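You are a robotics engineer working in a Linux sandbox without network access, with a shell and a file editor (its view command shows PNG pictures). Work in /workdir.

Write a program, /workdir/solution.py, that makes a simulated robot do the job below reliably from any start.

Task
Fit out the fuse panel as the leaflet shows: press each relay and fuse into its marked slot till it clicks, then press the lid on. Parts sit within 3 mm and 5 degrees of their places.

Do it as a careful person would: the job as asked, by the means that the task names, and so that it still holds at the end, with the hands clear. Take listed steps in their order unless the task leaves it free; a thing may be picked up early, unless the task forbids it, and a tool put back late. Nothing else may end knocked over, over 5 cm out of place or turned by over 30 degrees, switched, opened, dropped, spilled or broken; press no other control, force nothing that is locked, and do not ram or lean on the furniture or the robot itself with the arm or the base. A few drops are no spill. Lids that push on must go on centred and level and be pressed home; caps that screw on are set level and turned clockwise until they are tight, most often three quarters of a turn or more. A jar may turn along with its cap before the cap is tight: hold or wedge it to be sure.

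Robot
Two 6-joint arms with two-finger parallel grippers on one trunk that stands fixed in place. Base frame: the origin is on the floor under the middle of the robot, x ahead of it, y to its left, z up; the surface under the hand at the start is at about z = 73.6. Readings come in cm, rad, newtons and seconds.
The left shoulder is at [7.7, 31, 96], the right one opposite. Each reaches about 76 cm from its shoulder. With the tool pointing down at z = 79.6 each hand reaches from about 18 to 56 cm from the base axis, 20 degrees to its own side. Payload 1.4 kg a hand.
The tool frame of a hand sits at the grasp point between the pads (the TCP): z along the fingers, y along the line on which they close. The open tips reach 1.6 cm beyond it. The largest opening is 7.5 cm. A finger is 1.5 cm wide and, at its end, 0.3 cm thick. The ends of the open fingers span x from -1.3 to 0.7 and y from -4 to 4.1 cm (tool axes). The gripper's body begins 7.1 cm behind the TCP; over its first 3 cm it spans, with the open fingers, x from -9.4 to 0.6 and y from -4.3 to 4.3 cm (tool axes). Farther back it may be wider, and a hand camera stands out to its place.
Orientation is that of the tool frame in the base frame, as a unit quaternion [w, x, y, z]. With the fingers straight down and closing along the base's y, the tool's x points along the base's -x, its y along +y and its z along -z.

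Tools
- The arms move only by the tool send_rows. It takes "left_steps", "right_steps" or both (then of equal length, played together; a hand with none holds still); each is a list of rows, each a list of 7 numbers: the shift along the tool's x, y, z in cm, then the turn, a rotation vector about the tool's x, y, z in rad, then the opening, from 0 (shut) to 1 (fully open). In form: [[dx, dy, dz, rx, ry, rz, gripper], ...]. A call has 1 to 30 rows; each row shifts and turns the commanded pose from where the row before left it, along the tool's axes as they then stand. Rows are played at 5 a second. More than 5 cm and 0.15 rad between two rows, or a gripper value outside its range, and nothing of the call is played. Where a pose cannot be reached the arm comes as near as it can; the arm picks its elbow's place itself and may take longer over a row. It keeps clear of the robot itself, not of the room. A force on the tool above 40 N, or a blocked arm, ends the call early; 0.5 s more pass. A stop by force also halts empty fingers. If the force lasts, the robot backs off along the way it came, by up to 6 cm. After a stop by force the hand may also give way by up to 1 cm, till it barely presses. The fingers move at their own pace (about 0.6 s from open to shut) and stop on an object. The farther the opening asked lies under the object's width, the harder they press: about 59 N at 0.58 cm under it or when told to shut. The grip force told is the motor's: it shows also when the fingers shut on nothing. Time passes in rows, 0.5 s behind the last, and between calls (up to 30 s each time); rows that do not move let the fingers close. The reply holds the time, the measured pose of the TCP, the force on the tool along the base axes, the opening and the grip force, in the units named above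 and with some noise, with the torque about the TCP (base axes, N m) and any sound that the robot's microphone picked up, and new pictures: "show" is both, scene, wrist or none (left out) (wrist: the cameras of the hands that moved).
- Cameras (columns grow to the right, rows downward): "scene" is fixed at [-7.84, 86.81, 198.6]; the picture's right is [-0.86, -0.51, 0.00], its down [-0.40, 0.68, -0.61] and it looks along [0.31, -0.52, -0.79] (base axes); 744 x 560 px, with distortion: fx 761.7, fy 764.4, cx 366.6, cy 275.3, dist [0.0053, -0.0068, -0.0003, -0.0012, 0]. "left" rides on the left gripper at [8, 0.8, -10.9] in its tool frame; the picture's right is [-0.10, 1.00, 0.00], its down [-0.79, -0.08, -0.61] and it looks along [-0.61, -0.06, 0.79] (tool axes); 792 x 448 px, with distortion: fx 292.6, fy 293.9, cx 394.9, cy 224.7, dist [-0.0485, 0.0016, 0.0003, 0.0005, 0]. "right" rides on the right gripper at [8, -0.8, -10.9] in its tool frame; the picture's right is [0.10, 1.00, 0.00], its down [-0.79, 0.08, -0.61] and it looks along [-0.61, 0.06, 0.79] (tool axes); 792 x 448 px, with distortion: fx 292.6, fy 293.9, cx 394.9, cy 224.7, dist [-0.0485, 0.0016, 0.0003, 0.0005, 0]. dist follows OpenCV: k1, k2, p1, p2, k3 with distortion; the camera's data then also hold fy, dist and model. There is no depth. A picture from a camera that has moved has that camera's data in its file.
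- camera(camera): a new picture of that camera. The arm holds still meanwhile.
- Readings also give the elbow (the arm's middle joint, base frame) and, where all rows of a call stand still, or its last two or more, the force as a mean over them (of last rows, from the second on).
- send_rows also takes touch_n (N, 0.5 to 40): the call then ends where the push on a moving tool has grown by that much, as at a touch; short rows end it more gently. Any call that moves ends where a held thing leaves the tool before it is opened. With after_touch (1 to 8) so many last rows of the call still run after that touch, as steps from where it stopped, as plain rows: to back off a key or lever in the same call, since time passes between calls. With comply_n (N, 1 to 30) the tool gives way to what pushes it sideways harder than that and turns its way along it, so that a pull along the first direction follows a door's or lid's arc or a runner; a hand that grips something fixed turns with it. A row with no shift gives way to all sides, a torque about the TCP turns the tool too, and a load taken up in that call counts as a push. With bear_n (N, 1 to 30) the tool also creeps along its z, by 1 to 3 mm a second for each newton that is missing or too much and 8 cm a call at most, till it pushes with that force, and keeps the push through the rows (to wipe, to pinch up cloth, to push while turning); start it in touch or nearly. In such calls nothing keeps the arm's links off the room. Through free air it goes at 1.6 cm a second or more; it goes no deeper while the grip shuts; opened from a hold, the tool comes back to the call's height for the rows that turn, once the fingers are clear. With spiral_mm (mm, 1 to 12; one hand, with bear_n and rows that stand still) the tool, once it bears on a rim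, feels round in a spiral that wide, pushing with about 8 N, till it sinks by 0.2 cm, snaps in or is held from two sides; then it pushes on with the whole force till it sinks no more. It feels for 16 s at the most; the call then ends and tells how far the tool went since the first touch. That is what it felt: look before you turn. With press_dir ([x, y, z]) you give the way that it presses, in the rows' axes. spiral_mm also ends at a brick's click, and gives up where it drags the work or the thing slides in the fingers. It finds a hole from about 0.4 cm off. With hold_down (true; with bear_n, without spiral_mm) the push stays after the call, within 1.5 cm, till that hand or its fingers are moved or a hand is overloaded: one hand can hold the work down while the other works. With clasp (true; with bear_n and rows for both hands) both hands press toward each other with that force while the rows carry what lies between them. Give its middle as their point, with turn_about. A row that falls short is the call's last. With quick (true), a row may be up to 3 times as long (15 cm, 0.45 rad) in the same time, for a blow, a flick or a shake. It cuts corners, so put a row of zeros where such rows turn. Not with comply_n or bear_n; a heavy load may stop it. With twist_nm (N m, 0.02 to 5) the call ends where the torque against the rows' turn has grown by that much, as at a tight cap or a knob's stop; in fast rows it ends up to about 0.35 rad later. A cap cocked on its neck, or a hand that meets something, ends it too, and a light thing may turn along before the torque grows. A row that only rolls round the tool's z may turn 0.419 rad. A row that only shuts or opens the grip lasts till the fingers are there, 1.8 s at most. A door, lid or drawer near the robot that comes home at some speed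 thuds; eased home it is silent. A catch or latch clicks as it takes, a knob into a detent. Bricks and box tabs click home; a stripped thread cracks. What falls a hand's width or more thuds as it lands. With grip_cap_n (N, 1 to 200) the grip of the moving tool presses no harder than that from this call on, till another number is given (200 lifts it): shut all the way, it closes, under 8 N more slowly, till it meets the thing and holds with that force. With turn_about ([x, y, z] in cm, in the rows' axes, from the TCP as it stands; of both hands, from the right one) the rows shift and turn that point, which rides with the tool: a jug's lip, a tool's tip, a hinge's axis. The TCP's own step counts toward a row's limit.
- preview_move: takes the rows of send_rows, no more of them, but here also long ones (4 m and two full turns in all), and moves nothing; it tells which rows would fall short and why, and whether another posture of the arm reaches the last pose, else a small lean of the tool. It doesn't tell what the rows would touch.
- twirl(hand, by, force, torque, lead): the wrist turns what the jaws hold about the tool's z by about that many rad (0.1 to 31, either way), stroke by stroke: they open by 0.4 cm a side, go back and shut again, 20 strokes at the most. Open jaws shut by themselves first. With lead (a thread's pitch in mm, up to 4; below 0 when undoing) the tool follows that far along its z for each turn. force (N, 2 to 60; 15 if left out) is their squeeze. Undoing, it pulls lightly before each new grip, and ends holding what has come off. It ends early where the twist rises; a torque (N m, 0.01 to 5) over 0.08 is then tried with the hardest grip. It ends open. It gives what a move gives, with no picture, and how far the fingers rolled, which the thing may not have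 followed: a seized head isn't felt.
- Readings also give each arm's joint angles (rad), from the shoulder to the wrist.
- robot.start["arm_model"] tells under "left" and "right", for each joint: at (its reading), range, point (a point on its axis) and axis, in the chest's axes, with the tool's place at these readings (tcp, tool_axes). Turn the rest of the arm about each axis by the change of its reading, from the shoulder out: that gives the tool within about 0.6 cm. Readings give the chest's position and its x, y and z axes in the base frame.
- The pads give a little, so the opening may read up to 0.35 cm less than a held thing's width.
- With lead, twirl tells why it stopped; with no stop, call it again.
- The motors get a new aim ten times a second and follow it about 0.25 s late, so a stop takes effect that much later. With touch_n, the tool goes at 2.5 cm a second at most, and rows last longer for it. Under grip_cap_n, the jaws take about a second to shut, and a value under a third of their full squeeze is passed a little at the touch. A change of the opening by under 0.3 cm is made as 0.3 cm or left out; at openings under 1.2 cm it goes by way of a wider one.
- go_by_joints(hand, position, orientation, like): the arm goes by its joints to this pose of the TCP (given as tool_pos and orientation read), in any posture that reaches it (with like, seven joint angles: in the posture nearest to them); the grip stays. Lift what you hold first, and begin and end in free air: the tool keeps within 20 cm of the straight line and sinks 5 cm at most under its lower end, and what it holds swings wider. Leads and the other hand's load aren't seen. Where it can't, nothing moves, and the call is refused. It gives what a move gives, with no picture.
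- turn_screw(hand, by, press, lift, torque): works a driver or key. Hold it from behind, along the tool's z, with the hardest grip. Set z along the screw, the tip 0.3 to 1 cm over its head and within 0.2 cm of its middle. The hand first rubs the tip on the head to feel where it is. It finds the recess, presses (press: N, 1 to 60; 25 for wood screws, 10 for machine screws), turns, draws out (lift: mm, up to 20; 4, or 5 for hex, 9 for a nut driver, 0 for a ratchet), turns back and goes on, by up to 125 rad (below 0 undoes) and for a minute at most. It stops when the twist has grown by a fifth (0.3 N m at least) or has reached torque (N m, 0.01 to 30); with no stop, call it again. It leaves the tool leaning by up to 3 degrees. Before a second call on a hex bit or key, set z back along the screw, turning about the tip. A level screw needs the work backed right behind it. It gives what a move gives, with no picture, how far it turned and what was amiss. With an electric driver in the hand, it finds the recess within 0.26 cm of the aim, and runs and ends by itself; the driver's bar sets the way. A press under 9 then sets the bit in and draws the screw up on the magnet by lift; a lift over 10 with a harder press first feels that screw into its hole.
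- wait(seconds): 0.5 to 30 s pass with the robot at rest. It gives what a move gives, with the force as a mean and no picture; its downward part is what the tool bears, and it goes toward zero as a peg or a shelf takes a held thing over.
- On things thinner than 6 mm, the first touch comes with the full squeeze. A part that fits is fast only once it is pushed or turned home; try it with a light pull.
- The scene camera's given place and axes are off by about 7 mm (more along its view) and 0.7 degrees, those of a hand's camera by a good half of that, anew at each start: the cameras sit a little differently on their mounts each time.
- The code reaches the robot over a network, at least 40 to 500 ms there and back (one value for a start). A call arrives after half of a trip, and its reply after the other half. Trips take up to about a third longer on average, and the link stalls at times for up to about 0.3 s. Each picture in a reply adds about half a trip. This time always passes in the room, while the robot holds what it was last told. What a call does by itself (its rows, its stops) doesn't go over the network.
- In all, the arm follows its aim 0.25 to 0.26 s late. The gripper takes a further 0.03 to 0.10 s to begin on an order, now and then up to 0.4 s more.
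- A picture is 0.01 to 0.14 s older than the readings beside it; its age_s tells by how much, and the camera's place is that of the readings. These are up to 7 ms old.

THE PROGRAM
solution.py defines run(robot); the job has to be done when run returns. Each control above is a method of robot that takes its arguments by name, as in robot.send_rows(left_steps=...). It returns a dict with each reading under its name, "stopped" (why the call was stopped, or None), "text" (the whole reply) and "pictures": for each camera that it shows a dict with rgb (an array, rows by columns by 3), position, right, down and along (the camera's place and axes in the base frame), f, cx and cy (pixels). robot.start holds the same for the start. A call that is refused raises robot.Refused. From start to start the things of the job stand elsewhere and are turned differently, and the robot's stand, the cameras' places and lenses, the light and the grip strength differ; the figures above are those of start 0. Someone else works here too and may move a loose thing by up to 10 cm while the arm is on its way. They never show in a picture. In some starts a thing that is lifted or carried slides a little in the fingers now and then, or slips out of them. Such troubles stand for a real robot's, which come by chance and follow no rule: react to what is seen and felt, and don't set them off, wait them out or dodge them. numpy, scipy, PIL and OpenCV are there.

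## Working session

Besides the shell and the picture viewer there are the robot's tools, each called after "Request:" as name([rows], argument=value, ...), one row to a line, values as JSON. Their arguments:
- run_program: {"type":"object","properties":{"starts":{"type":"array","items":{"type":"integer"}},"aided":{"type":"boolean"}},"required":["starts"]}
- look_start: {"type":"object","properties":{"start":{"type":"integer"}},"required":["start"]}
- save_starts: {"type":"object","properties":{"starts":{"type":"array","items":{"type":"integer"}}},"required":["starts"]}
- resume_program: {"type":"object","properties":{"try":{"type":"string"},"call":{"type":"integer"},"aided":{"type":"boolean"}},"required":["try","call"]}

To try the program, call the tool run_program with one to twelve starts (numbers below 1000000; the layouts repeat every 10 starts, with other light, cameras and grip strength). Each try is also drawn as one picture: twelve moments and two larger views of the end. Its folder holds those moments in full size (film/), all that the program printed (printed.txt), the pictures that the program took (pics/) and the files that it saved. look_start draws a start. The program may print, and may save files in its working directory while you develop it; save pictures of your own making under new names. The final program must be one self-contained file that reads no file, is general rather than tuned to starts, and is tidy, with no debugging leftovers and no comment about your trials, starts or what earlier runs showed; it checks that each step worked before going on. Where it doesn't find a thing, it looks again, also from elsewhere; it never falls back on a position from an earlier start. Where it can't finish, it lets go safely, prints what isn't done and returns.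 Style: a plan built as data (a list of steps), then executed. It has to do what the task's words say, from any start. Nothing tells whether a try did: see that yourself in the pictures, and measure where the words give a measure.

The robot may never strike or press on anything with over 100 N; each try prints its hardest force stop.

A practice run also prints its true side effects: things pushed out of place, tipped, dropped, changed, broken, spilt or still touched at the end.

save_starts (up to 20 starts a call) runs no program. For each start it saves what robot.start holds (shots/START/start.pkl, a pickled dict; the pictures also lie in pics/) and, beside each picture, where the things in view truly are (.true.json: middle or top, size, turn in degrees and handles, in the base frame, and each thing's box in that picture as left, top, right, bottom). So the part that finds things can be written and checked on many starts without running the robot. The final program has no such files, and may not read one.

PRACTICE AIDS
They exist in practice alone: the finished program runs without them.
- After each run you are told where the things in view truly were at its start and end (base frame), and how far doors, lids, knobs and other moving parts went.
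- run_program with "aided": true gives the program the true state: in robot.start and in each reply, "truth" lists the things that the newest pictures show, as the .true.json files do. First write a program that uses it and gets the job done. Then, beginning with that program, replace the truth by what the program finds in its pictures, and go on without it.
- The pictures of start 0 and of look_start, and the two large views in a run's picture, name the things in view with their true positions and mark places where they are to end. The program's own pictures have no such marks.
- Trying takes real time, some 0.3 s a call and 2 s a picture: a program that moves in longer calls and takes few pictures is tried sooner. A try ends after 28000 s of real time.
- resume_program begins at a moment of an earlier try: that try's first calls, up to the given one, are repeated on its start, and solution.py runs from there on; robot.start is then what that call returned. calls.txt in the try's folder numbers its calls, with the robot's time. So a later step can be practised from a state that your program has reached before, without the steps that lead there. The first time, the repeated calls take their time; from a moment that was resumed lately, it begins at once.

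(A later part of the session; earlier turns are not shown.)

```bash
cd /workdir && wc -l src/* && ls
```

```text
   111 src/10_geometry.py
    64 src/20_things.py
   267 src/30_arm.py
    74 src/40_views.py
   153 src/50_panel.py
   124 src/60_bench.py
   156 src/70_spotting.py
    85 src/80_moving.py
   181 src/82_looking.py
   120 src/84_finding.py
   192 src/86_planning.py
    95 src/90_handling.py
    79 src/94_fitting.py
   131 src/99_run.py
   115 src/zz_dev.py
  1947 total
brief.py
build.py
cache
dev.py
drags.py
ed.py
ex7.py
ex8.py
ex9.py
lg.sh
miss.py
mont.py
old
pairs.py
pics
plan_view.py
reach.py
runs
shots
show.py
solution.py
src
start0
t1.py
t2.py
t3.py
t4.py
t5.py
t6.py
touch.py
v
```

```bash
cd /workdir && cat src/10_geometry.py src/20_things.py src/30_arm.py
```

```text
"""Fits out the fuse panel: the relays, the two rows of fuses, then the lid.

Lengths are in cm, angles in rad, forces in N. A pose is a 4 x 4 matrix in the base frame.
"""
import re
from copy import copy
from dataclasses import dataclass
from itertools import product

import cv2
import numpy as np
from scipy.optimize import least_squares
from scipy.spatial.transform import Rotation

# ---------------------------------------------------------------- geometry

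UP = np.array([0.0, 0.0, 1.0])
CORNERS = np.array(list(product((-1.0, 1.0), repeat=3)))


class Setback(Exception):
    """A step did not work out; looking again and planning anew may help."""


def length(vectors):
    return np.linalg.norm(vectors, axis=-1)


def unit(vectors):
    return vectors / np.maximum(length(vectors), 1e-12)[..., None]


def rot(vectors):
    vectors = np.array(vectors, float)
    return Rotation.from_rotvec(vectors.reshape(-1, 3)).as_matrix().reshape(*vectors.shape, 3)


def rotvec(pose):
    return Rotation.from_matrix(pose[..., :3, :3]).as_rotvec()


def frame(axes=np.eye(3), origin=(0, 0, 0)):
    pose = np.zeros((*np.broadcast_shapes(np.shape(axes)[:-2], np.shape(origin)[:-1]), 4, 4))
    pose[..., :3, :3], pose[..., :3, 3], pose[..., 3, 3] = axes, origin, 1
    return pose


def inverse(pose):
    back = np.swapaxes(pose[..., :3, :3], -1, -2)
    return frame(back, -(back @ pose[..., :3, 3:])[..., 0])


def apply(pose, points):
    points = np.asarray(points, float)
    origin = pose[..., :3, 3] if points.ndim == 1 else pose[..., None, :3, 3]
    return points @ np.swapaxes(pose[..., :3, :3], -1, -2) + origin


def shifted(pose, shift):
    return frame(pose[..., :3, :3], pose[..., :3, 3] + shift)


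def raised(pose, height):
    return shifted(pose, np.multiply.outer(height, UP))


def nudge(pose, step):
    """The pose after a shift and a turn along its own axes."""
    return pose @ frame(rot(step[..., 3:]), step[..., :3])


def difference(pose, other):
    """The step that nudges the pose onto the other."""
    between = inverse(pose) @ other
    return np.concatenate([between[..., :3, 3], rotvec(between)], axis=-1)


def heading(angle):
    return np.stack([np.cos(angle), np.sin(angle), np.zeros_like(angle)], axis=-1)


def level_pose(yaw, origin=(0, 0, 0)):
    return frame(rot(np.multiply.outer(yaw, UP)), origin)


def tool_axes(yaw, lean):
    """Fingers down, camera on the side opposite to yaw; lean swings the tips toward yaw."""
    ahead, lean = heading(yaw), np.asarray(lean)[..., None]
    z = np.sin(lean) * ahead - np.cos(lean) * UP
    y = np.broadcast_to(np.cross(UP, ahead), z.shape)
    return np.stack([np.cross(y, z), y, z], axis=-1)


def grid(*axes):
    return np.stack(np.meshgrid(*axes, indexing="ij"), axis=-1).reshape(-1, len(axes)).astype(float)


def blur(image, sigma):
    return cv2.GaussianBlur(np.asarray(image, np.float32), (0, 0), sigma)


def fill_hull(image, pixels, value):
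    hull = cv2.convexHull(np.round(np.clip(pixels, -5000, 5000) * 16).astype(np.int32).reshape(-1, 2))
    cv2.fillConvexPoly(image, hull, value, shift=4)
    return image


def sample(image, pixels):
    flat = np.asarray(pixels, np.float32).reshape(-1, pixels.shape[-2], 2)
    values = cv2.remap(image, flat, None, cv2.INTER_LINEAR)
    return values.reshape(*pixels.shape[:-1], *image.shape[2:])
# ---------------------------------------------------------------- the things of the job


class Shape:
    """A thing made of boxes (centre, half size). The first is its body; z is up once it is fitted.

    Its rests are the poses in which it can lie on a level top, given as quarter turns about x, y and z.
    Its grip is the box by which it is held.
    """

    def __init__(self, *boxes, rests=((0, 0, 0),), grip=0):
        self.boxes = np.array(boxes, float)
        self.body, self.grip, self.half = self.boxes[0], self.boxes[grip], self.boxes[0, 1]
        self.corners = self.boxes[:, :1] + CORNERS * self.boxes[:, 1:]
        self.points = np.vstack([centre + grid(*(np.linspace(-h, h, 2 + int(h / 1.5)) for h in half))
                                 for centre, half in self.boxes])
        turned = frame(Rotation.from_euler("XYZ", np.array(rests) * np.pi / 2).as_matrix())
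        self.rests = raised(turned, -apply(turned, self.points)[..., 2].min(axis=-1))


@dataclass(eq=False)
class Thing:
    kind: str
    shape: Shape
    pose: np.ndarray
    fitted: bool = False
    clicked: bool = False
    lost: bool = False
    vouched: bool = False
    doubts: int = 0

    @property
    def place(self):
        return self.pose[:3, 3]

    @property
    def rest(self):
        return np.argmax(self.shape.rests[:, 2, :3] @ self.pose[2, :3])


PITCH = 4.4
PANEL_HALF = np.array([6.6, 11.0])
PANEL_HEIGHT = 4.0
SEAT_DEPTH = 1.2
PANEL = Shape(((0, 0, -2), (6.6, 11, 2)), ((0, 0, -3.5), (6.6, 13.2, 0.5)), ((7.6, 0, -2.3), (1, 1.3, 1.3)))
FUSE = Shape(((0, 0, 0), (0.45, 1.45, 1.05)), *(((0, y, -1.65), (0.04, 0.4, 0.6)) for y in (-0.8, 0.8)),
             rests=[(0, -1, 0)])
RELAY = Shape(((0, 0, 0), (1.4, 1.4, 1.3)), *(((x, y, -1.9), (0.04, 0.32, 0.6)) for x, y in grid([-0.8, 0.8], [-0.8, 0.8])),
              rests=[(0, -1, 1), (0, -1, 0), (0, 2, 0), (0, 0, 0)])
LID = Shape(((0, 0, 0), (7, 11.4, 2.5)), ((0, 0, 3.5), (0.6, 3, 1)), grip=1)
STANDS = Shape(((0, 0, 0), (5, 10.5, 0.9))), Shape(((0, 0, 0), (2.6, 10, 0.9)))
COLOURS = {
    "FAN": (150, 150, 150), "MAIN": (225, 225, 220), "PUMP": (150, 90, 55),
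    "20 A": (235, 215, 50), "30 A": (65, 185, 75), "40 A": (240, 140, 45),
    "50 A": (205, 50, 40), "60 A": (50, 110, 205),
}
LEAFLET = [["FAN", "FAN", "MAIN", "PUMP", "PUMP"],
           ["60 A", "40 A", "50 A", "40 A", "60 A"],
           ["20 A", "30 A", "30 A", "50 A", "20 A"]]


def slot_centre(row, column):
    """Panel axes: x to the relay row, y to the left, z up from its top."""
    return np.array([(1 - row) * PITCH, (2 - column) * PITCH, 0.0])
# ---------------------------------------------------------------- the arms

FULL_OPENING = 7.5
FINGERTIP = np.array([0, 0, 1.6])
JOINT_GAINS = np.array([80.0, 80, 80, 10, 10, 10])
JOINT_SLACK = np.array([3, 8, 6, 6, 4, 6]) * 1e-3
JOINT_FLEX = np.array([0.7, 0.7, 0.7, 4, 3, 3]) * 1e-3
JOINT_PLAY = 0.0022
# An arm's errors, in sixes: joint offsets, camera mount, joint flex, joint play, shoulder mount.
USUAL_ERRORS = np.array([*[0] * 12, *JOINT_FLEX, *JOINT_PLAY * np.array([1, 0, 0, 1, 1, 0.5]), 0, 0, 0, 0, -0.017, 0])
ERROR_SPREAD = np.append(np.repeat([0.035, 0.4, 0.006, 0.001, 0.002, 0.001], [6, 3, 3, 3, 3, 6]),
                         [0.1, 0.2, 0.1, 0.004, 0.008, 0.001])


class Kinematics:
    """Joints: swing, shoulder, elbow, pitch, bend, roll."""

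    def __init__(self, model, chest):
        self.used = [i for i, axis in enumerate(model["axis"]) if length(axis) > 0.5]
        points = apply(chest, np.array(model["point"])[self.used])
        axes = unit(np.array(model["axis"])[self.used] @ chest[:3, :3].T)
        self.home = chest @ frame(rot(rotvec(np.transpose(model["tool_axes"]))), model["tcp"])
        self.base = np.append(points[0, :2], points[1, 2])
        wrist = points[5] + axes[5] * ((points[4] - points[5]) @ axes[5])
        self.root = frame(origin=self.base)
        self.links = length(np.diff([self.base, *points[1:4], wrist], axis=0))
        self.wrist = apply(inverse(self.home), wrist)
        self.rest = self.solve(self.home)
        self.signs = np.sign((self.chain(self.rest)[2] * axes).sum(axis=1))
        self.at = np.array(model["at"])
        self.low, self.high = np.sort([self.from_readings(end) for end in np.transpose(model["range"])], axis=0)
        self.low[2] = 0.15

    def from_readings(self, readings):
        return self.rest + (readings - self.at)[self.used] * self.signs

    def solve(self, pose):
        offset, upper, fore, neck = self.links
        pose = inverse(self.root) @ pose
        wrist = apply(pose, self.wrist)
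        swing = np.arctan2(wrist[..., 1], wrist[..., 0])
        c, s = np.cos(swing)[..., None], np.sin(swing)[..., None]
        out, side = c * pose[..., 0, :3] + s * pose[..., 1, :3], c * pose[..., 1, :3] - s * pose[..., 0, :3]
        pitch = np.arctan2(out[..., 2], pose[..., 2, 2]) % (2 * np.pi)
        ahead = length(wrist[..., :2]) - offset - neck * np.sin(pitch)
        above = wrist[..., 2] - neck * np.cos(pitch)
        span = np.hypot(ahead, above)
        elbow = np.arccos(np.clip((span ** 2 - upper ** 2 - fore ** 2) / (2 * upper * fore), -1, 1))
        shoulder = np.arctan2(ahead, above) - np.arctan2(fore * np.sin(elbow), upper + fore * np.cos(elbow))
        bend, roll = np.arcsin(np.clip(side[..., 2], -1, 1)), np.arctan2(side[..., 0], side[..., 1])
        return np.stack([swing, shoulder, elbow, pitch - shoulder - elbow, bend, roll], -1)

    def chain(self, joints):
        """The tool pose, and a point on each joint's axis with that axis."""
        up, base = self.root[:3, 2], self.root[:3, 3]
        out, side = (heading(joints[..., 0] + turn) @ self.root[:3, :3].T for turn in (0, np.pi / 2))
        points = [base + 0 * out, base + self.links[0] * out]
        for link in (1, 2, 3):
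            pitch = joints[..., 1:link + 1].sum(axis=-1, keepdims=True)
            along = np.sin(pitch) * out + np.cos(pitch) * up
            points.append(points[-1] + self.links[link] * along)
        bend, roll = joints[..., 4:5], joints[..., 5:6]
        x = np.cross(side, along)
        y, z = np.cos(bend) * side - np.sin(bend) * along, np.cos(bend) * along + np.sin(bend) * side
        axes = np.stack([np.cos(roll) * x + np.sin(roll) * y, np.cos(roll) * y - np.sin(roll) * x, z], -1)
        return (frame(axes, points[-1] - axes @ self.wrist), np.stack(points + points[-1:], -2),
                np.stack([up + 0 * out, side, side, side, -x, z], -2))

    def forward(self, joints):
        return self.chain(joints)[0]

    def margin(self, joints):
        stretch = 0.6 * (joints[..., 2] ** 2 - self.low[2] ** 2)
        return np.minimum(np.minimum(joints - self.low, self.high - joints).min(axis=-1), stretch)

    def within(self, joints, margin):
        return np.clip(joints, self.low + margin, self.high - margin)

    def jacobian(self, joints, point=(0, 0, 0)):
        tool, points, axes = self.chain(joints)
        return np.cross(axes, apply(tool, point) - points).T

    def gravity(self, joints):
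        """The rough torque of the arm's weight about each joint."""
        tool, points, axes = self.chain(joints)
        middles = (points[..., 1:, :] + points[..., :-1, :]) / 2
        centres = np.concatenate([middles, apply(tool, [[-4.6, 0, -9]])], axis=-2)
        weights = np.triu(np.ones(6)) * [0, 0.118, 0.098, 0.044, 0.039, 0.059]
        levers = weights @ centres - weights.sum(axis=1)[:, None] * points
        return (np.cross(UP, levers) * axes).sum(axis=-1)


def finger_outline(opening, side):
    inner = np.array([[0.7, 0, 1.6], [-0.8, 0, 1.6], [0.6, 0, -6.5], [-9.4, 0, -5.3]])
    outer = inner + np.outer([0.3, 0.3, 2.6, 0.6], [0, 1, 0])
    return (np.vstack([inner, outer]) + [0, opening / 2, 0]) * [1, side, 1]


def hand_balls(opening):
    """Balls (x, y, z, radius) that fill the hand; those far from the tips include some room to spare."""
    finger = np.array([[0.45, 0.1, 1.35, 0.2], [-0.55, 0.1, 1.35, 0.2], [0.4, 0.25, 0, 0.3], [-2, 0.2, 0, 0.25],
                       [0.2, 0.5, -1.8, 0.55], [-2, 0.5, -1.8, 0.5], [-4.2, 0.45, -1.9, 0.45],
                       [-0.1, 1, -4, 1], [-3.4, 0.9, -4, 0.95], [-6.3, 0.8, -4.1, 0.85],
                       [-0.4, 1.6, -6.4, 1.6], [-4.4, 1.3, -6.2, 1.3], [-8.4, 1, -6.1, 1.1]])
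    finger[:, 1] += opening / 2
    body = [[x, y, -8.5, 1.9] for x in (-7.6, -4.4, -1.2) for y in (-3, 0, 3)]
    return np.vstack([finger, finger * [1, -1, 1, 1], body,
                      [[-4.4, 0, -12.5, 3.6], [4, 0, -11.5, 1.5], [8.6, 0, -11.7, 2.3]]])


class Arm:
    """Moves one arm by its joints, and knows how its readings differ from the truth."""

    def __init__(self, robot, name, chest):
        start = robot.start
        self.robot, self.name = robot, name
        self.nominal = Kinematics(start["arm_model"][name], chest)
        self.nominal_mount = inverse(self.nominal.home) @ camera_pose(start["pictures"][name])
        self.adopt(USUAL_ERRORS)
        self.joints = self.command = self.nominal.rest
        self.trail, self.clicked, self.adrift = np.zeros(6), False, False
        self.take(start)
        self.opening = min(self.width, FULL_OPENING)
        self.load = self.hold = self.imprint = None

    def adopt(self, errors):
        self.errors = errors
        self.mount = nudge(self.nominal_mount, errors[6:12])
        self.kin = copy(self.nominal)
        self.kin.root = nudge(self.nominal.root, errors[24:])
        self.kin.low, self.kin.high = self.nominal.low + errors[:6], self.nominal.high + errors[:6]
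        self.kin.low[2] = max(self.kin.low[2], self.nominal.low[2])

    def take(self, reply):
        joints = self.nominal.from_readings(reply[f"{self.name}_joint angles"])
        miss = reply[f"{self.name}_tool_pos"] - self.nominal.forward(joints)[:3, 3]
        joints = joints + np.linalg.pinv(self.nominal.jacobian(joints)) @ miss
        self.trail = np.clip(self.trail + (joints - self.joints) / JOINT_PLAY, -1, 1)
        self.joints, self.reply = joints, reply
        self.width = reply[f"{self.name}_width"]
        for sound in re.findall("snap|pop", " ".join(re.findall("heard.*", reply.get("text", "")))):
            self.clicked = sound == "snap"

    def misreading(self, joints, trail, errors):
        """What offsets, flex and play add to the joints' readings."""
        weight = self.nominal.gravity(joints + errors[:6])
        pulled = np.tanh(weight / 0.1)
        return errors[:6] + errors[12:18] * weight + errors[18:24] * (pulled - (1 - np.abs(pulled)) * trail)

    def camera(self, joints, trail, errors):
        footing = nudge(self.nominal.root, errors[24:]) @ inverse(self.nominal.root)
        tool = footing @ self.nominal.forward(joints + self.misreading(joints, trail, errors))
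        return tool @ nudge(self.nominal_mount, errors[6:12])

    @property
    def posture(self):
        return self.joints + self.misreading(self.joints, self.trail, self.errors)

    @property
    def pose(self):
        return self.kin.forward(self.posture)

    def reading_at(self, posture):
        return posture - self.misreading(posture - self.errors[:6], self.trail, self.errors)

    def balls(self, postures, opening):
        """The centres and radii of balls that fill the hand and the arm."""
        tool, points, axes = self.kin.chain(postures)
        hand = hand_balls(opening)
        shares = np.array([[0.5, 0.5, 0, 0], [0.25, 0.75, 0, 0], [0, 1, 0, 0], [0, 0.7, 0.3, 0],
                           [0, 0.35, 0.65, 0], [0, 0, 1, 0], [0, 0, 0, 1]])
        motor = points[..., 4:5, :] + 5.5 * axes[..., 4:5, :]
        centres = np.concatenate([apply(tool, hand[:, :3]), motor, shares @ points[..., 1:5, :]], axis=-2)
        return centres, np.append(hand[:, 3], [3.8, 4, 4, 5, 5, 4.5, 4.5, 4])

    def play(self, commands, **options):
        """Sends joint commands as rows, splitting those that are too long."""
        way = np.vstack([self.command, self.nominal.within(commands, 0.01)])
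        poses = self.nominal.forward(way)
        splits = 1 + (length(difference(poses[:-1], poses[1:]).reshape(-1, 2, 3)) / [4.5, 0.14]).max(axis=1).astype(int)
        commands = np.vstack([np.linspace(a, b, n + 1)[1:] for a, b, n in zip(way, way[1:], splits)])
        for first in range(0, len(commands), 30):
            batch = commands[first:first + 30]
            poses = self.nominal.forward(np.vstack([self.command, batch]))
            rows = [[*step.round(6).tolist(), self.opening / FULL_OPENING] for step in difference(poses[:-1], poses[1:])]
            last = first + 30 >= len(commands)
            self.take(self.robot.send_rows(**{f"{self.name}_steps": rows}, **(options if last else {})))
            self.command = batch[-1]
            text, stopped = self.reply["text"], self.reply["stopped"]
            if stopped or "out of reach" in text:
                self.anchor()
                raise Setback(f"the {self.name} arm stopped: {stopped or 'out of reach'}")

    def anchor(self):
        """After a stop, rows count from a pose that is not told. This makes them count from the present one."""
        self.command = self.joints
        pose = self.nominal.forward(self.command)
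        quaternion = np.roll(Rotation.from_matrix(pose[:3, :3]).as_quat(), 1)
        try:
            self.take(self.robot.go_by_joints(hand=self.name, position=pose[:3, 3].tolist(), orientation=quaternion.tolist(),
                                              like=list(self.reply[f"{self.name}_joint angles"])))
            self.adrift = False
        except self.robot.Refused:
            self.adrift = True

    def follow(self, commands, speed=1.0, still=0, **options):
        """Runs through the commands, easing in and out."""
        corners = np.array([self.command, *commands])
        way = np.vstack([np.linspace(a, b, 8, endpoint=False) for a, b in zip(corners, corners[1:])] + [corners[-1]])
        poses = self.nominal.forward(way)
        steps = difference(poses[:-1], poses[1:])
        rows = np.max([length(steps[:, :3]) / 3.8, length(steps[:, 3:]) / 0.135,
                       np.abs(np.diff(way, axis=0)).max(axis=1) / 0.16], axis=0) / speed
        done = np.append(0, np.cumsum(rows + 1e-9))
        count = int(np.ceil(done[-1] + min(2.6, 3.2 * np.sqrt(done[-1]))))
        pace = np.minimum(np.minimum(np.arange(count) + 1, np.arange(count)[::-1] + 0.3), 3)
        marks = np.cumsum(pace) / pace.sum() * done[-1]
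        timed = np.transpose([np.interp(marks, done, joint) for joint in way.T])
        self.play([*timed, *[corners[-1]] * still], **options)

    def aim(self, pose):
        return self.reading_at(self.kin.solve(pose))

    def slide(self, pose, speed=0.5, **options):
        """Goes straight to a near pose, leading each joint by its slack."""
        here = self.pose
        commands = self.aim(nudge(here, np.outer(np.linspace(0.25, 1, 4), difference(here, pose))))
        way = np.clip((commands[-1] - self.joints) / 0.002, -1, 1)
        resting = np.clip(self.command - self.joints, -0.6 * JOINT_SLACK, 0.6 * JOINT_SLACK)
        self.follow(commands + JOINT_SLACK * way + (1 - np.abs(way)) * resting, speed, **options)

    def strain(self, posture, force, point):
        """The torques that a push at a point of the tool takes, and how far the readings run ahead under them."""
        torque, weight = self.kin.jacobian(posture, point).T @ force / 100, self.nominal.gravity(posture)
        return torque, JOINT_FLEX * torque + JOINT_PLAY * (np.tanh(weight / 0.1) - np.tanh((weight - torque) / 0.1))

    def pushing(self, pose, force, point=FINGERTIP):
        """The command under which the soft joints, at that pose, push with that force."""
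        posture = self.kin.solve(pose)
        torque, ahead = self.strain(posture, force, point)
        return self.reading_at(posture) + ahead + torque / JOINT_GAINS

    def pose_under(self, force, point=FINGERTIP):
        return self.kin.forward(self.posture - self.strain(self.posture, force, point)[1])

    def ramp(self, *legs, **options):
        """Goes evenly through (command, rows) legs."""
        commands = [self.command]
        for command, rows in legs:
            commands += list(np.linspace(commands[-1], command, rows + 1)[1:])
        self.play(commands[1:], **options)

    def stroke(self, poses, force, point=FINGERTIP):
        """Bears on something with that force and moves along the poses, one to a row."""
        postures = self.kin.solve(poses)
        leads = JOINT_SLACK * np.clip(np.diff(postures, axis=0, prepend=postures[:1]) / 0.0015, -1, 1)
        commands = np.array([self.pushing(pose, force, point) for pose in poses])
        self.ramp((commands[0], 3), *((command, 1) for command in (commands + leads)[1:]), (commands[-1], 2))

    def set_opening(self, opening, **options):
        self.opening = float(min(opening, FULL_OPENING))
        self.play([self.command], **options)

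    def look(self):
        if self.name not in self.reply["pictures"]:
            self.play([self.command], show="wrist")
        return View(self.reply["pictures"][self.name], self)
```

```bash
cd /workdir && cat src/40_views.py src/50_panel.py src/60_bench.py
```

```text
# ---------------------------------------------------------------- pictures


def camera_pose(picture):
    axes = np.column_stack([picture["right"], picture["down"], picture["along"]])
    return frame(rot(rotvec(axes)), picture["position"])


def hues(rgb):
    """How green and how warm colours are, whatever their brightness."""
    red, green, blue = np.moveaxis(np.asarray(rgb, np.float32), -1, 0)
    bright = np.maximum(np.maximum(red, green), blue) + 8
    return (green - (red + blue) / 2) / bright, (red - blue) / bright


def benchness(rgb):
    green, warm = hues(blur(rgb, 0.8))
    return np.clip(np.minimum(np.minimum(green - 0.06, 0.44 - green), 0.26 - np.abs(warm)) / 0.05, 0, 1)


class View:
    """A hand camera's picture, freed of lens distortion and colour cast, with the gripper masked out."""

    def __init__(self, picture, arm):
        raw = np.ascontiguousarray(picture["rgb"], np.uint8)
        self.size = raw.shape[1::-1]
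        self.lens = np.array([[picture["f"], 0, picture["cx"]],
                              [0, picture.get("fy", picture["f"]), picture["cy"]], [0, 0, 1]], float)
        distortion = np.array(picture.get("dist", np.zeros(5)), float)
        maps = cv2.initUndistortRectifyMap(self.lens, distortion, None, self.lens, self.size, cv2.CV_32FC1)
        self.rgb = self.balanced(cv2.remap(raw, *maps, cv2.INTER_CUBIC, borderMode=cv2.BORDER_REPLICATE))
        coarse = self.rgb[::4, ::4]
        self.brightness = np.median(np.append(coarse[benchness(coarse) > 0.9, 1], 85))
        self.arm, self.trail, self.width = arm, arm.trail, arm.width
        self.joints = arm.nominal.solve(camera_pose(picture) @ inverse(arm.nominal_mount))
        self.sighting = None
        self.correct()

    def correct(self):
        """Takes over what is known by now of the arm's errors."""
        self.pose = self.arm.camera(self.joints, self.trail, self.arm.errors)
        self.tool = self.pose @ inverse(self.arm.mount)
        rail = max(4.6, self.width / 2 + 2.6)
        body = np.vstack([grid([-9.4, 0.6], [-5, 5], [-10, -7]), grid([0.6], [-rail, rail], [-6.4, -7])])
        self.clear = np.ones(self.size[::-1], np.uint8)
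        for piece in finger_outline(self.width, -1), finger_outline(self.width, 1), body:
            fill_hull(self.clear, self.project(apply(self.tool, (piece[:, None] + 0.12 * CORNERS).reshape(-1, 3))), 0)

    @staticmethod
    def balanced(rgb):
        """The bench is neither warm nor cool, and grey things are not green."""
        small = cv2.resize(rgb, None, fx=0.25, fy=0.25, interpolation=cv2.INTER_AREA).astype(float)
        green, warm = hues(small)
        bench = (green > 0.11) & (np.abs(warm) < 0.3)
        cast = np.median(np.log((small[bench, 0] + 1) / (small[bench, 2] + 1))) if bench.sum() > 100 else 0
        gains = np.exp([-cast / 2, 0, cast / 2])
        green, warm = hues(small * gains)
        grey = (np.abs(green) < 0.08) & (np.abs(warm) < 0.15) & (small[..., 1] > 25)
        gains[1] -= np.percentile(green[grey], 40) if grey.sum() > 100 else 0
        return cv2.transform(rgb, np.diag(gains))

    def pixels(self, local):
        point = np.asarray(local) @ self.lens.T
        return point[..., :2] / np.maximum(point[..., 2:], 0.5)

    def project(self, points):
        return self.pixels(apply(inverse(self.pose), points))

    def from_above(self, image, to_world, size):
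        """The image as it falls on a plane; to_world takes the plane's pixels to points."""
        warp = self.lens @ inverse(self.pose)[:3] @ to_world
        flat = cv2.warpPerspective(image, warp, size, flags=cv2.INTER_LINEAR | cv2.WARP_INVERSE_MAP)
        flat[np.add.outer(warp[2, 1] * np.arange(size[1]), warp[2, 0] * np.arange(size[0])) + warp[2, 2] < 1] = 0
        return flat
# ---------------------------------------------------------------- the panel's print

LABEL_SIZE = {"FAN": (2.1, 0.78), "MAIN": (2.45, 0.7), "PUMP": (2.5, 0.62)}
FUSE_LABEL_SIZE = (2.14, 0.78)


class PanelPrint:
    """The marks on the panel's top, drawn to scale."""

    SCALE = 40

    def __init__(self, layout):
        fine = 3 * self.SCALE
        sheet = np.full((*(2 * fine * PANEL_HALF).round().astype(int), 3), 55, np.float32)

        def area(centre, depth, width):
            low = ((PANEL_HALF - centre[:2] - [depth / 2, width / 2]) * fine).round().astype(int)
            high = ((PANEL_HALF - centre[:2] + [depth / 2, width / 2]) * fine).round().astype(int)
            return np.s_[low[0]:high[0], low[1]:high[1]]

        exact = np.zeros(sheet.shape[:2], np.float32)
        for row, column in np.ndindex(3, 5):
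            kind, centre = layout[row][column], slot_centre(row, column)
            depth, width = (3.1, 3.1) if row == 0 else (1.25, 3.25)
            exact[area(centre + [0.125, 0, 0], depth + 0.55, width + 0.7)] = 1
            sheet[area(centre, depth + 0.1, width + 0.1)] = COLOURS[kind]
            sheet[area(centre, depth - 0.1, width - 0.1)] = 55
            for x in ((-0.8, 0.8) if row == 0 else (0.0,)):
                for y in (-0.8, 0.8):
                    sheet[area(centre + [x, y, 0], 0.27, 0.73 if row == 0 else 0.9)] = 5
            length, height = LABEL_SIZE.get(kind, FUSE_LABEL_SIZE)
            patch = sheet[area(centre - [2.03 if row == 0 else 1.13, 0, 0], height, length)]
            patch += 175 * self.lettering(kind, patch.shape[1::-1])[..., None]
        self.rgb = cv2.resize(sheet, None, fx=1 / 3, fy=1 / 3, interpolation=cv2.INTER_AREA)
        self.grey = self.rgb.mean(axis=2) - 55
        self.exact = cv2.resize(exact, None, fx=1 / 3, fy=1 / 3, interpolation=cv2.INTER_AREA)
        step = 1 / self.SCALE
        self.to_panel = np.array([[0, -step, PANEL_HALF[0] - step / 2], [-step, 0, PANEL_HALF[1] - step / 2], [0, 0, 1]])

    @staticmethod
    def lettering(text, size):
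        strip = np.zeros((160, 520), np.uint8)
        x = 30
        for letter in text:
            glyph = np.zeros((160, 160), np.uint8)
            cv2.putText(glyph, letter, (20, 125), cv2.FONT_HERSHEY_SIMPLEX, 4, 1, 19)
            used = np.flatnonzero(glyph.any(axis=0))
            width = {"M": 100, "A": 98, "N": 85, "U": 86, "F": 74, "P": 81, "I": 20, " ": 14}.get(letter, 69)
            if len(used):
                strip[:, x:x + width] = cv2.resize(glyph[:, used[0]:used[-1] + 1], (width, 160))
            x += width + {"F": 0, "A": 13, "M": 16, "I": 19, "U": 18, "P": 14}.get(letter, 12)
        left, top, width, height = cv2.boundingRect(strip)
        return cv2.resize(strip[top:top + height, left:left + width].astype(np.float32), size, interpolation=cv2.INTER_AREA)

    def render(self, image, lens, local, size, fine=1):
        grow = np.array([[fine, 0, (fine - 1) / 2], [0, fine, (fine - 1) / 2], [0, 0, 1]])
        warp = grow @ lens @ local[:3, [0, 1, 3]] @ self.to_panel
        drawn = cv2.warpPerspective(image, warp, (size[0] * fine, size[1] * fine))
        return cv2.resize(drawn, tuple(size), interpolation=cv2.INTER_AREA)

    def find(self, view, height):
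        """The level poses at which the marks match the picture best, with their scores."""
        step, size = 0.4, (350, 500)
        to_world = np.array([[step, 0, -20], [0, step, -100], [0, 0, height], [0, 0, 1]])
        seen = view.from_above(blur(view.rgb.mean(axis=2), 0.8), to_world, size)
        seen = blur(seen, 1) - blur(seen, 3)
        seen *= cv2.erode(view.from_above(view.clear, to_world, size), np.ones((5, 5))) / np.sqrt(blur(seen ** 2, 6) + 12)
        small, found = blur(self.grey, self.SCALE * step / 2), []
        for yaw in np.radians(np.arange(-90, 91, 5)):
            warp = np.array([[1 / step, 0, 35], [0, 1 / step, 35], [0, 0, 1]]) @ rot(yaw * UP) @ self.to_panel
            drawn = cv2.warpAffine(small, warp[:2], (71, 71))
            drawn = blur(drawn, 1) - blur(drawn, 3)
            _, best, _, (x, y) = cv2.minMaxLoc(cv2.filter2D(seen, -1, drawn / np.linalg.norm(drawn)))
            found.append((best, level_pose(yaw, to_world[:3] @ [x, y, 1])))
        return sorted(found, key=lambda item: -item[0])[:2]

    def search(self, view, local, reach):
        """The pose after the turn of the camera that brings the drawn marks onto those in the picture."""
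        lens = np.array([[0.5, 0, -0.25], [0, 0.5, -0.25], [0, 0, 1]]) @ view.lens
        small = cv2.resize(view.rgb, None, fx=0.5, fy=0.5, interpolation=cv2.INTER_AREA)
        size = small.shape[1::-1]
        seen = blur(small, 1.0) - blur(small, 3.0)
        seen /= np.sqrt(blur((seen ** 2).sum(axis=2), 6) + 30)[..., None]
        seen *= cv2.resize(view.clear, size, interpolation=cv2.INTER_AREA)[..., None]
        pad = int(reach / 2)
        seen = cv2.copyMakeBorder(seen, pad, pad, pad, pad, cv2.BORDER_CONSTANT)
        found = []
        for roll in (-0.05, 0.0, 0.05):
            for lift in (-0.8, 0.0, 0.8):
                trial = frame(rot([0, 0, roll])) @ local @ frame(origin=[0, 0, lift])
                drawn = self.render(self.rgb - 55, lens, trial, size, 3)
                drawn = blur(drawn, 1.0) - blur(drawn, 3.0)
                score = cv2.matchTemplate(seen, drawn, cv2.TM_CCORR) / (np.linalg.norm(drawn) + 1)
                _, best, _, where = cv2.minMaxLoc(score)
                x, y = (np.array(where) - pad) / lens[0, 0] * trial[2, 3]
                found.append((best, frame(origin=[x, y, 0]) @ trial))
        return max(found, key=lambda item: item[0])[1]

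    @staticmethod
    def least_match(points, match, weight):
        """How well the worst row or column of slots matches."""
        groups = [np.round(points[:, axis] / PITCH) == i for axis in (0, 1) for i in range(-1 - axis, 2 + axis)]
        return min(np.average(match[group], weights=weight[group]) for group in groups if weight[group].sum() > 0.03 * weight.sum())

    def align(self, view, local, clear, stages=((2, 1.6, 8), (2, 0.8, 5), (1, 0.8, 4))):
        """Refines the panel's pose in the camera's frame; also gives the share of marks that match and their information."""
        share, information = 0.0, np.zeros((6, 6))
        for shrink, sigma, rounds in stages:
            corners = view.pixels(apply(local, [[x * 7.4, y * 11.8, 0] for x in (-1, 1) for y in (-1, 1)]))
            low = np.clip(corners.min(axis=0) - 10, 0, view.size).astype(int)
            size = (np.clip(corners.max(axis=0) + 10, 0, view.size).astype(int) - low) // shrink
            if size.min() < 12:
                return local, 0.0, information
            window = np.s_[low[1]:low[1] + size[1] * shrink, low[0]:low[0] + size[0] * shrink]
            shift = -(low + (shrink - 1) / 2) / shrink
            lens = np.array([[1 / shrink, 0, shift[0]], [0, 1 / shrink, shift[1]], [0, 0, 1]]) @ view.lens
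            grey = cv2.resize(view.rgb[window].mean(axis=2, dtype=np.float32), tuple(size), interpolation=cv2.INTER_AREA)
            free = cv2.resize(clear[window].astype(np.float32), tuple(size), interpolation=cv2.INTER_AREA) > 0.9
            for _ in range(rounds):
                mask = cv2.erode(self.render(np.ones_like(self.grey), lens, local, size), np.ones((3, 3))) * free

                def detail(image):
                    return blur(image * mask, sigma) / (blur(mask, sigma) + 1e-3) - blur(image * mask, 3.5 * sigma) / (blur(mask, 3.5 * sigma) + 1e-3)

                def around(image):
                    return cv2.blur(cv2.blur(image * mask, (13, 13)), (13, 13))

                seen = detail(grey)
                drawn = detail(blur(self.render(self.grey, lens, local, size, 2 + shrink), 0.7 / shrink))
                both, own, other = around(seen * drawn), around(drawn ** 2) + 2, around(seen ** 2) + 2
                gain = np.clip(both / own, 0.25, 2)
                match = np.clip(both / np.sqrt(own * other), 0, 1)
                slope_y, slope_x = np.gradient((seen + gain * drawn) / 2)
                weight = mask * (match ** 2 + 0.02) / (other * (1.05 - match ** 2))
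                if shrink == 1:
                    weight *= 0.1 + self.render(self.exact, lens, local, size)
                v, u = np.nonzero((cv2.erode(mask, np.ones((3, 3))) > 0.9) & (cv2.dilate(np.abs(drawn), np.ones((3, 3))) > 2))
                if len(u) < 150:
                    return local, 0.0, information
                flat = np.column_stack([u, v, np.ones(len(u))]) @ np.linalg.inv(lens @ local[:3, [0, 1, 3]]).T
                points = flat / flat[:, 2:] * [1, 1, 0]
                gx, gy = slope_x[v, u], slope_y[v, u]
                pull = np.column_stack([gx * lens[0, 0], gy * lens[1, 1], gx * (lens[0, 2] - u) + gy * (lens[1, 2] - v)])
                pull = pull * flat[:, 2:] @ local[:3, :3]
                jacobian = np.hstack([pull, np.cross(points, pull)])
                weighted = jacobian.T * weight[v, u] / (12 * sigma ** 2)
                information = weighted @ jacobian
                step = np.linalg.solve(information + np.diag([2, 2, 2, 400, 400, 400]), weighted @ (gain * drawn - seen)[v, u])
                local = nudge(local, step)
                share = self.least_match(points, match[v, u], drawn[v, u] ** 2)
                if np.abs(step * [1, 1, 1, 8, 8, 8]).max() < 0.004 * shrink ** 2:
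                    break
        return local, share, information
# ---------------------------------------------------------------- the bench

CELL = 0.25
MAP_ORIGIN = np.array([-45.0, -115.0])
MAP_SIZE = (640, 920)
TALL, WALL = 32.0, 200.0
PLATE_CENTRE, PLATE_HALF = np.array([0, 0, -12.2]), np.array([17.7, 45.7, 2.4])


def disc(radius):
    return cv2.getStructuringElement(cv2.MORPH_ELLIPSE, (2 * round(radius / CELL) + 1,) * 2)


def opened(mask, radius):
    return cv2.morphologyEx(mask.astype(np.uint8), cv2.MORPH_OPEN, disc(radius)) > 0


def distance_to(mask):
    return np.minimum(cv2.distanceTransform((~mask).astype(np.uint8), cv2.DIST_L2, 5) * CELL, 99)


def cells(points):
    return (np.asarray(points)[..., :2] - MAP_ORIGIN) / CELL


def look_up(chart, points):
    index = np.clip(cells(points) + 0.5, 0, np.array(MAP_SIZE) - 1).astype(np.int32)
    return chart[index[..., 1], index[..., 0]]


def blank_map():
    return np.zeros(MAP_SIZE[::-1], np.float32)


class Bench:
    """What is known of the bench top: its level, where it is bare, and the things on it."""

    def __init__(self, level, chest, hands):
        self.level, self.chest, self.things = level, chest, []
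        self.robot_outline = np.vstack([apply(chest, CORNERS * (PLATE_HALF + 6)), *hands])
        self.top = self.bare = blank_map() > 0
        self.fixed = self.inland = blank_map()

    def from_above(self, view, image, height=0.0):
        to_world = np.array([[CELL, 0, MAP_ORIGIN[0]], [0, CELL, MAP_ORIGIN[1]], [0, 0, self.level + height], [0, 0, 1]])
        return view.from_above(image, to_world, MAP_SIZE)

    def sharpness(self, view, height=0.0):
        """How many of the view's pixels fall on each square cm."""
        x, y = (MAP_ORIGIN[i] + CELL * np.arange(MAP_SIZE[i], dtype=np.float32) - view.pose[i, 3] for i in (0, 1))
        above = view.pose[2, 3] - self.level - height
        density = view.lens[0, 0] ** 2 * above / (np.add.outer(y ** 2, x ** 2) + above ** 2) ** 1.5
        return np.clip(density, 0, 150).astype(np.float32) * self.from_above(view, cv2.erode(view.clear, np.ones((9, 9))), height)

    def chart(self, views):
        """Marks as bare what any view shows as bench, and as tall what no known thing explains."""
        votes = sum(self.from_above(view, cv2.erode(benchness(view.rgb), np.ones((2, 2)))) * self.sharpness(view) for view in views)
        count, labels, stats, _ = cv2.connectedComponentsWithStats(opened(votes > 4, 1).astype(np.uint8))
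        if count < 2:
            raise Setback("the bench is not in sight")
        areas = stats[1:, cv2.CC_STAT_AREA]
        outline = np.argwhere(np.isin(labels, 1 + np.flatnonzero(areas > 0.15 * areas.max())))[:, ::-1]
        self.top = fill_hull(blank_map(), outline, 1) > 0
        self.bare = self.top & (votes > 4)
        room = fill_hull(blank_map(), np.vstack([outline, cells(self.robot_outline)]), 1) > 0
        plate = fill_hull(blank_map(), cells(apply(self.chest, CORNERS * PLATE_HALF)), 1) > 0
        self.inland = distance_to(plate | ~self.top)
        unknown = self.top & ~self.bare & (distance_to(plate) > 6) & (distance_to(self.heights(self.things) > 0) > 1.5)
        self.fixed = np.where(room, np.where(opened(unknown, 2.5), TALL, 0), WALL).astype(np.float32)

    def overlay(self, views, kind, height):
        """How much each place at that height looks like the kind of thing, over all views."""
        total, weights = blank_map(), blank_map() + 20
        for view in views:
            weight = self.sharpness(view, height) ** 1.5
            total += weight * self.from_above(view, likeness(view, kind), height)
            weights += weight
        return total / weights

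    def heights(self, things):
        boxes = [box for thing in things for box in apply(thing.pose, thing.shape.corners)]
        chart = blank_map()
        for box in sorted(boxes, key=lambda box: box[:, 2].max()):
            fill_hull(chart, cells(box), box[:, 2].max() - self.level)
        return chart

    def without(self, *things):
        return Obstacles(self, np.maximum(self.fixed, self.heights([t for t in self.things if t not in things])))


class Obstacles:
    """Tells how far points are from the things on the bench and from the robot's trunk."""

    STEPS = np.array([1.05, 1.9, 2.9, 4.1, 5.1, 7.1, 10, TALL, WALL], np.float32)

    def __init__(self, bench, heights):
        self.bench = bench
        self.flat = np.stack([distance_to(heights > low) for low in (0, *self.STEPS[:-1])], axis=-1)

    def distance(self, points):
        flat = look_up(self.flat, points)
        above = (points[..., 2:] - self.bench.level).astype(np.float32) - self.STEPS
        return np.where(flat > 0, np.hypot(flat, np.maximum(above, 0)), np.maximum(above, -2)).min(axis=-1)

    def trunk_distance(self, points):
        local = apply(inverse(self.bench.chest), points)
        beyond = np.abs(local - PLATE_CENTRE) - PLATE_HALF
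        plate = length(np.maximum(beyond, 0)) + np.minimum(beyond.max(axis=-1), 0)
        x, y, z = np.moveaxis(local, -1, 0)
        shoulders = np.sqrt((x - 6) ** 2 + (np.abs(y) - 30) ** 2 + (z - np.clip(z, -8, 1)) ** 2) - 7.4
        return np.minimum(np.minimum(plate, shoulders), np.hypot(x + 2, y) - 6)

    def clearance(self, arm, postures, opening, other=None):
        """The least room between the arm and anything but the bench top."""
        centres, radii = arm.balls(postures, opening)
        room = (self.distance(centres) - radii).min(axis=-1)
        trunk = self.trunk_distance(centres) - np.clip(radii + 0.4, 2, 3.9)
        trunk[..., -7:-4] = 9
        room = np.minimum(room, trunk.min(axis=-1))
        if other is not None:
            big = radii > 1.55
            for centre, radius in zip(*other):
                room = np.minimum(room, (length(centres[..., big, :] - centre) - radii[big]).min(axis=-1) - radius)
        return room
```

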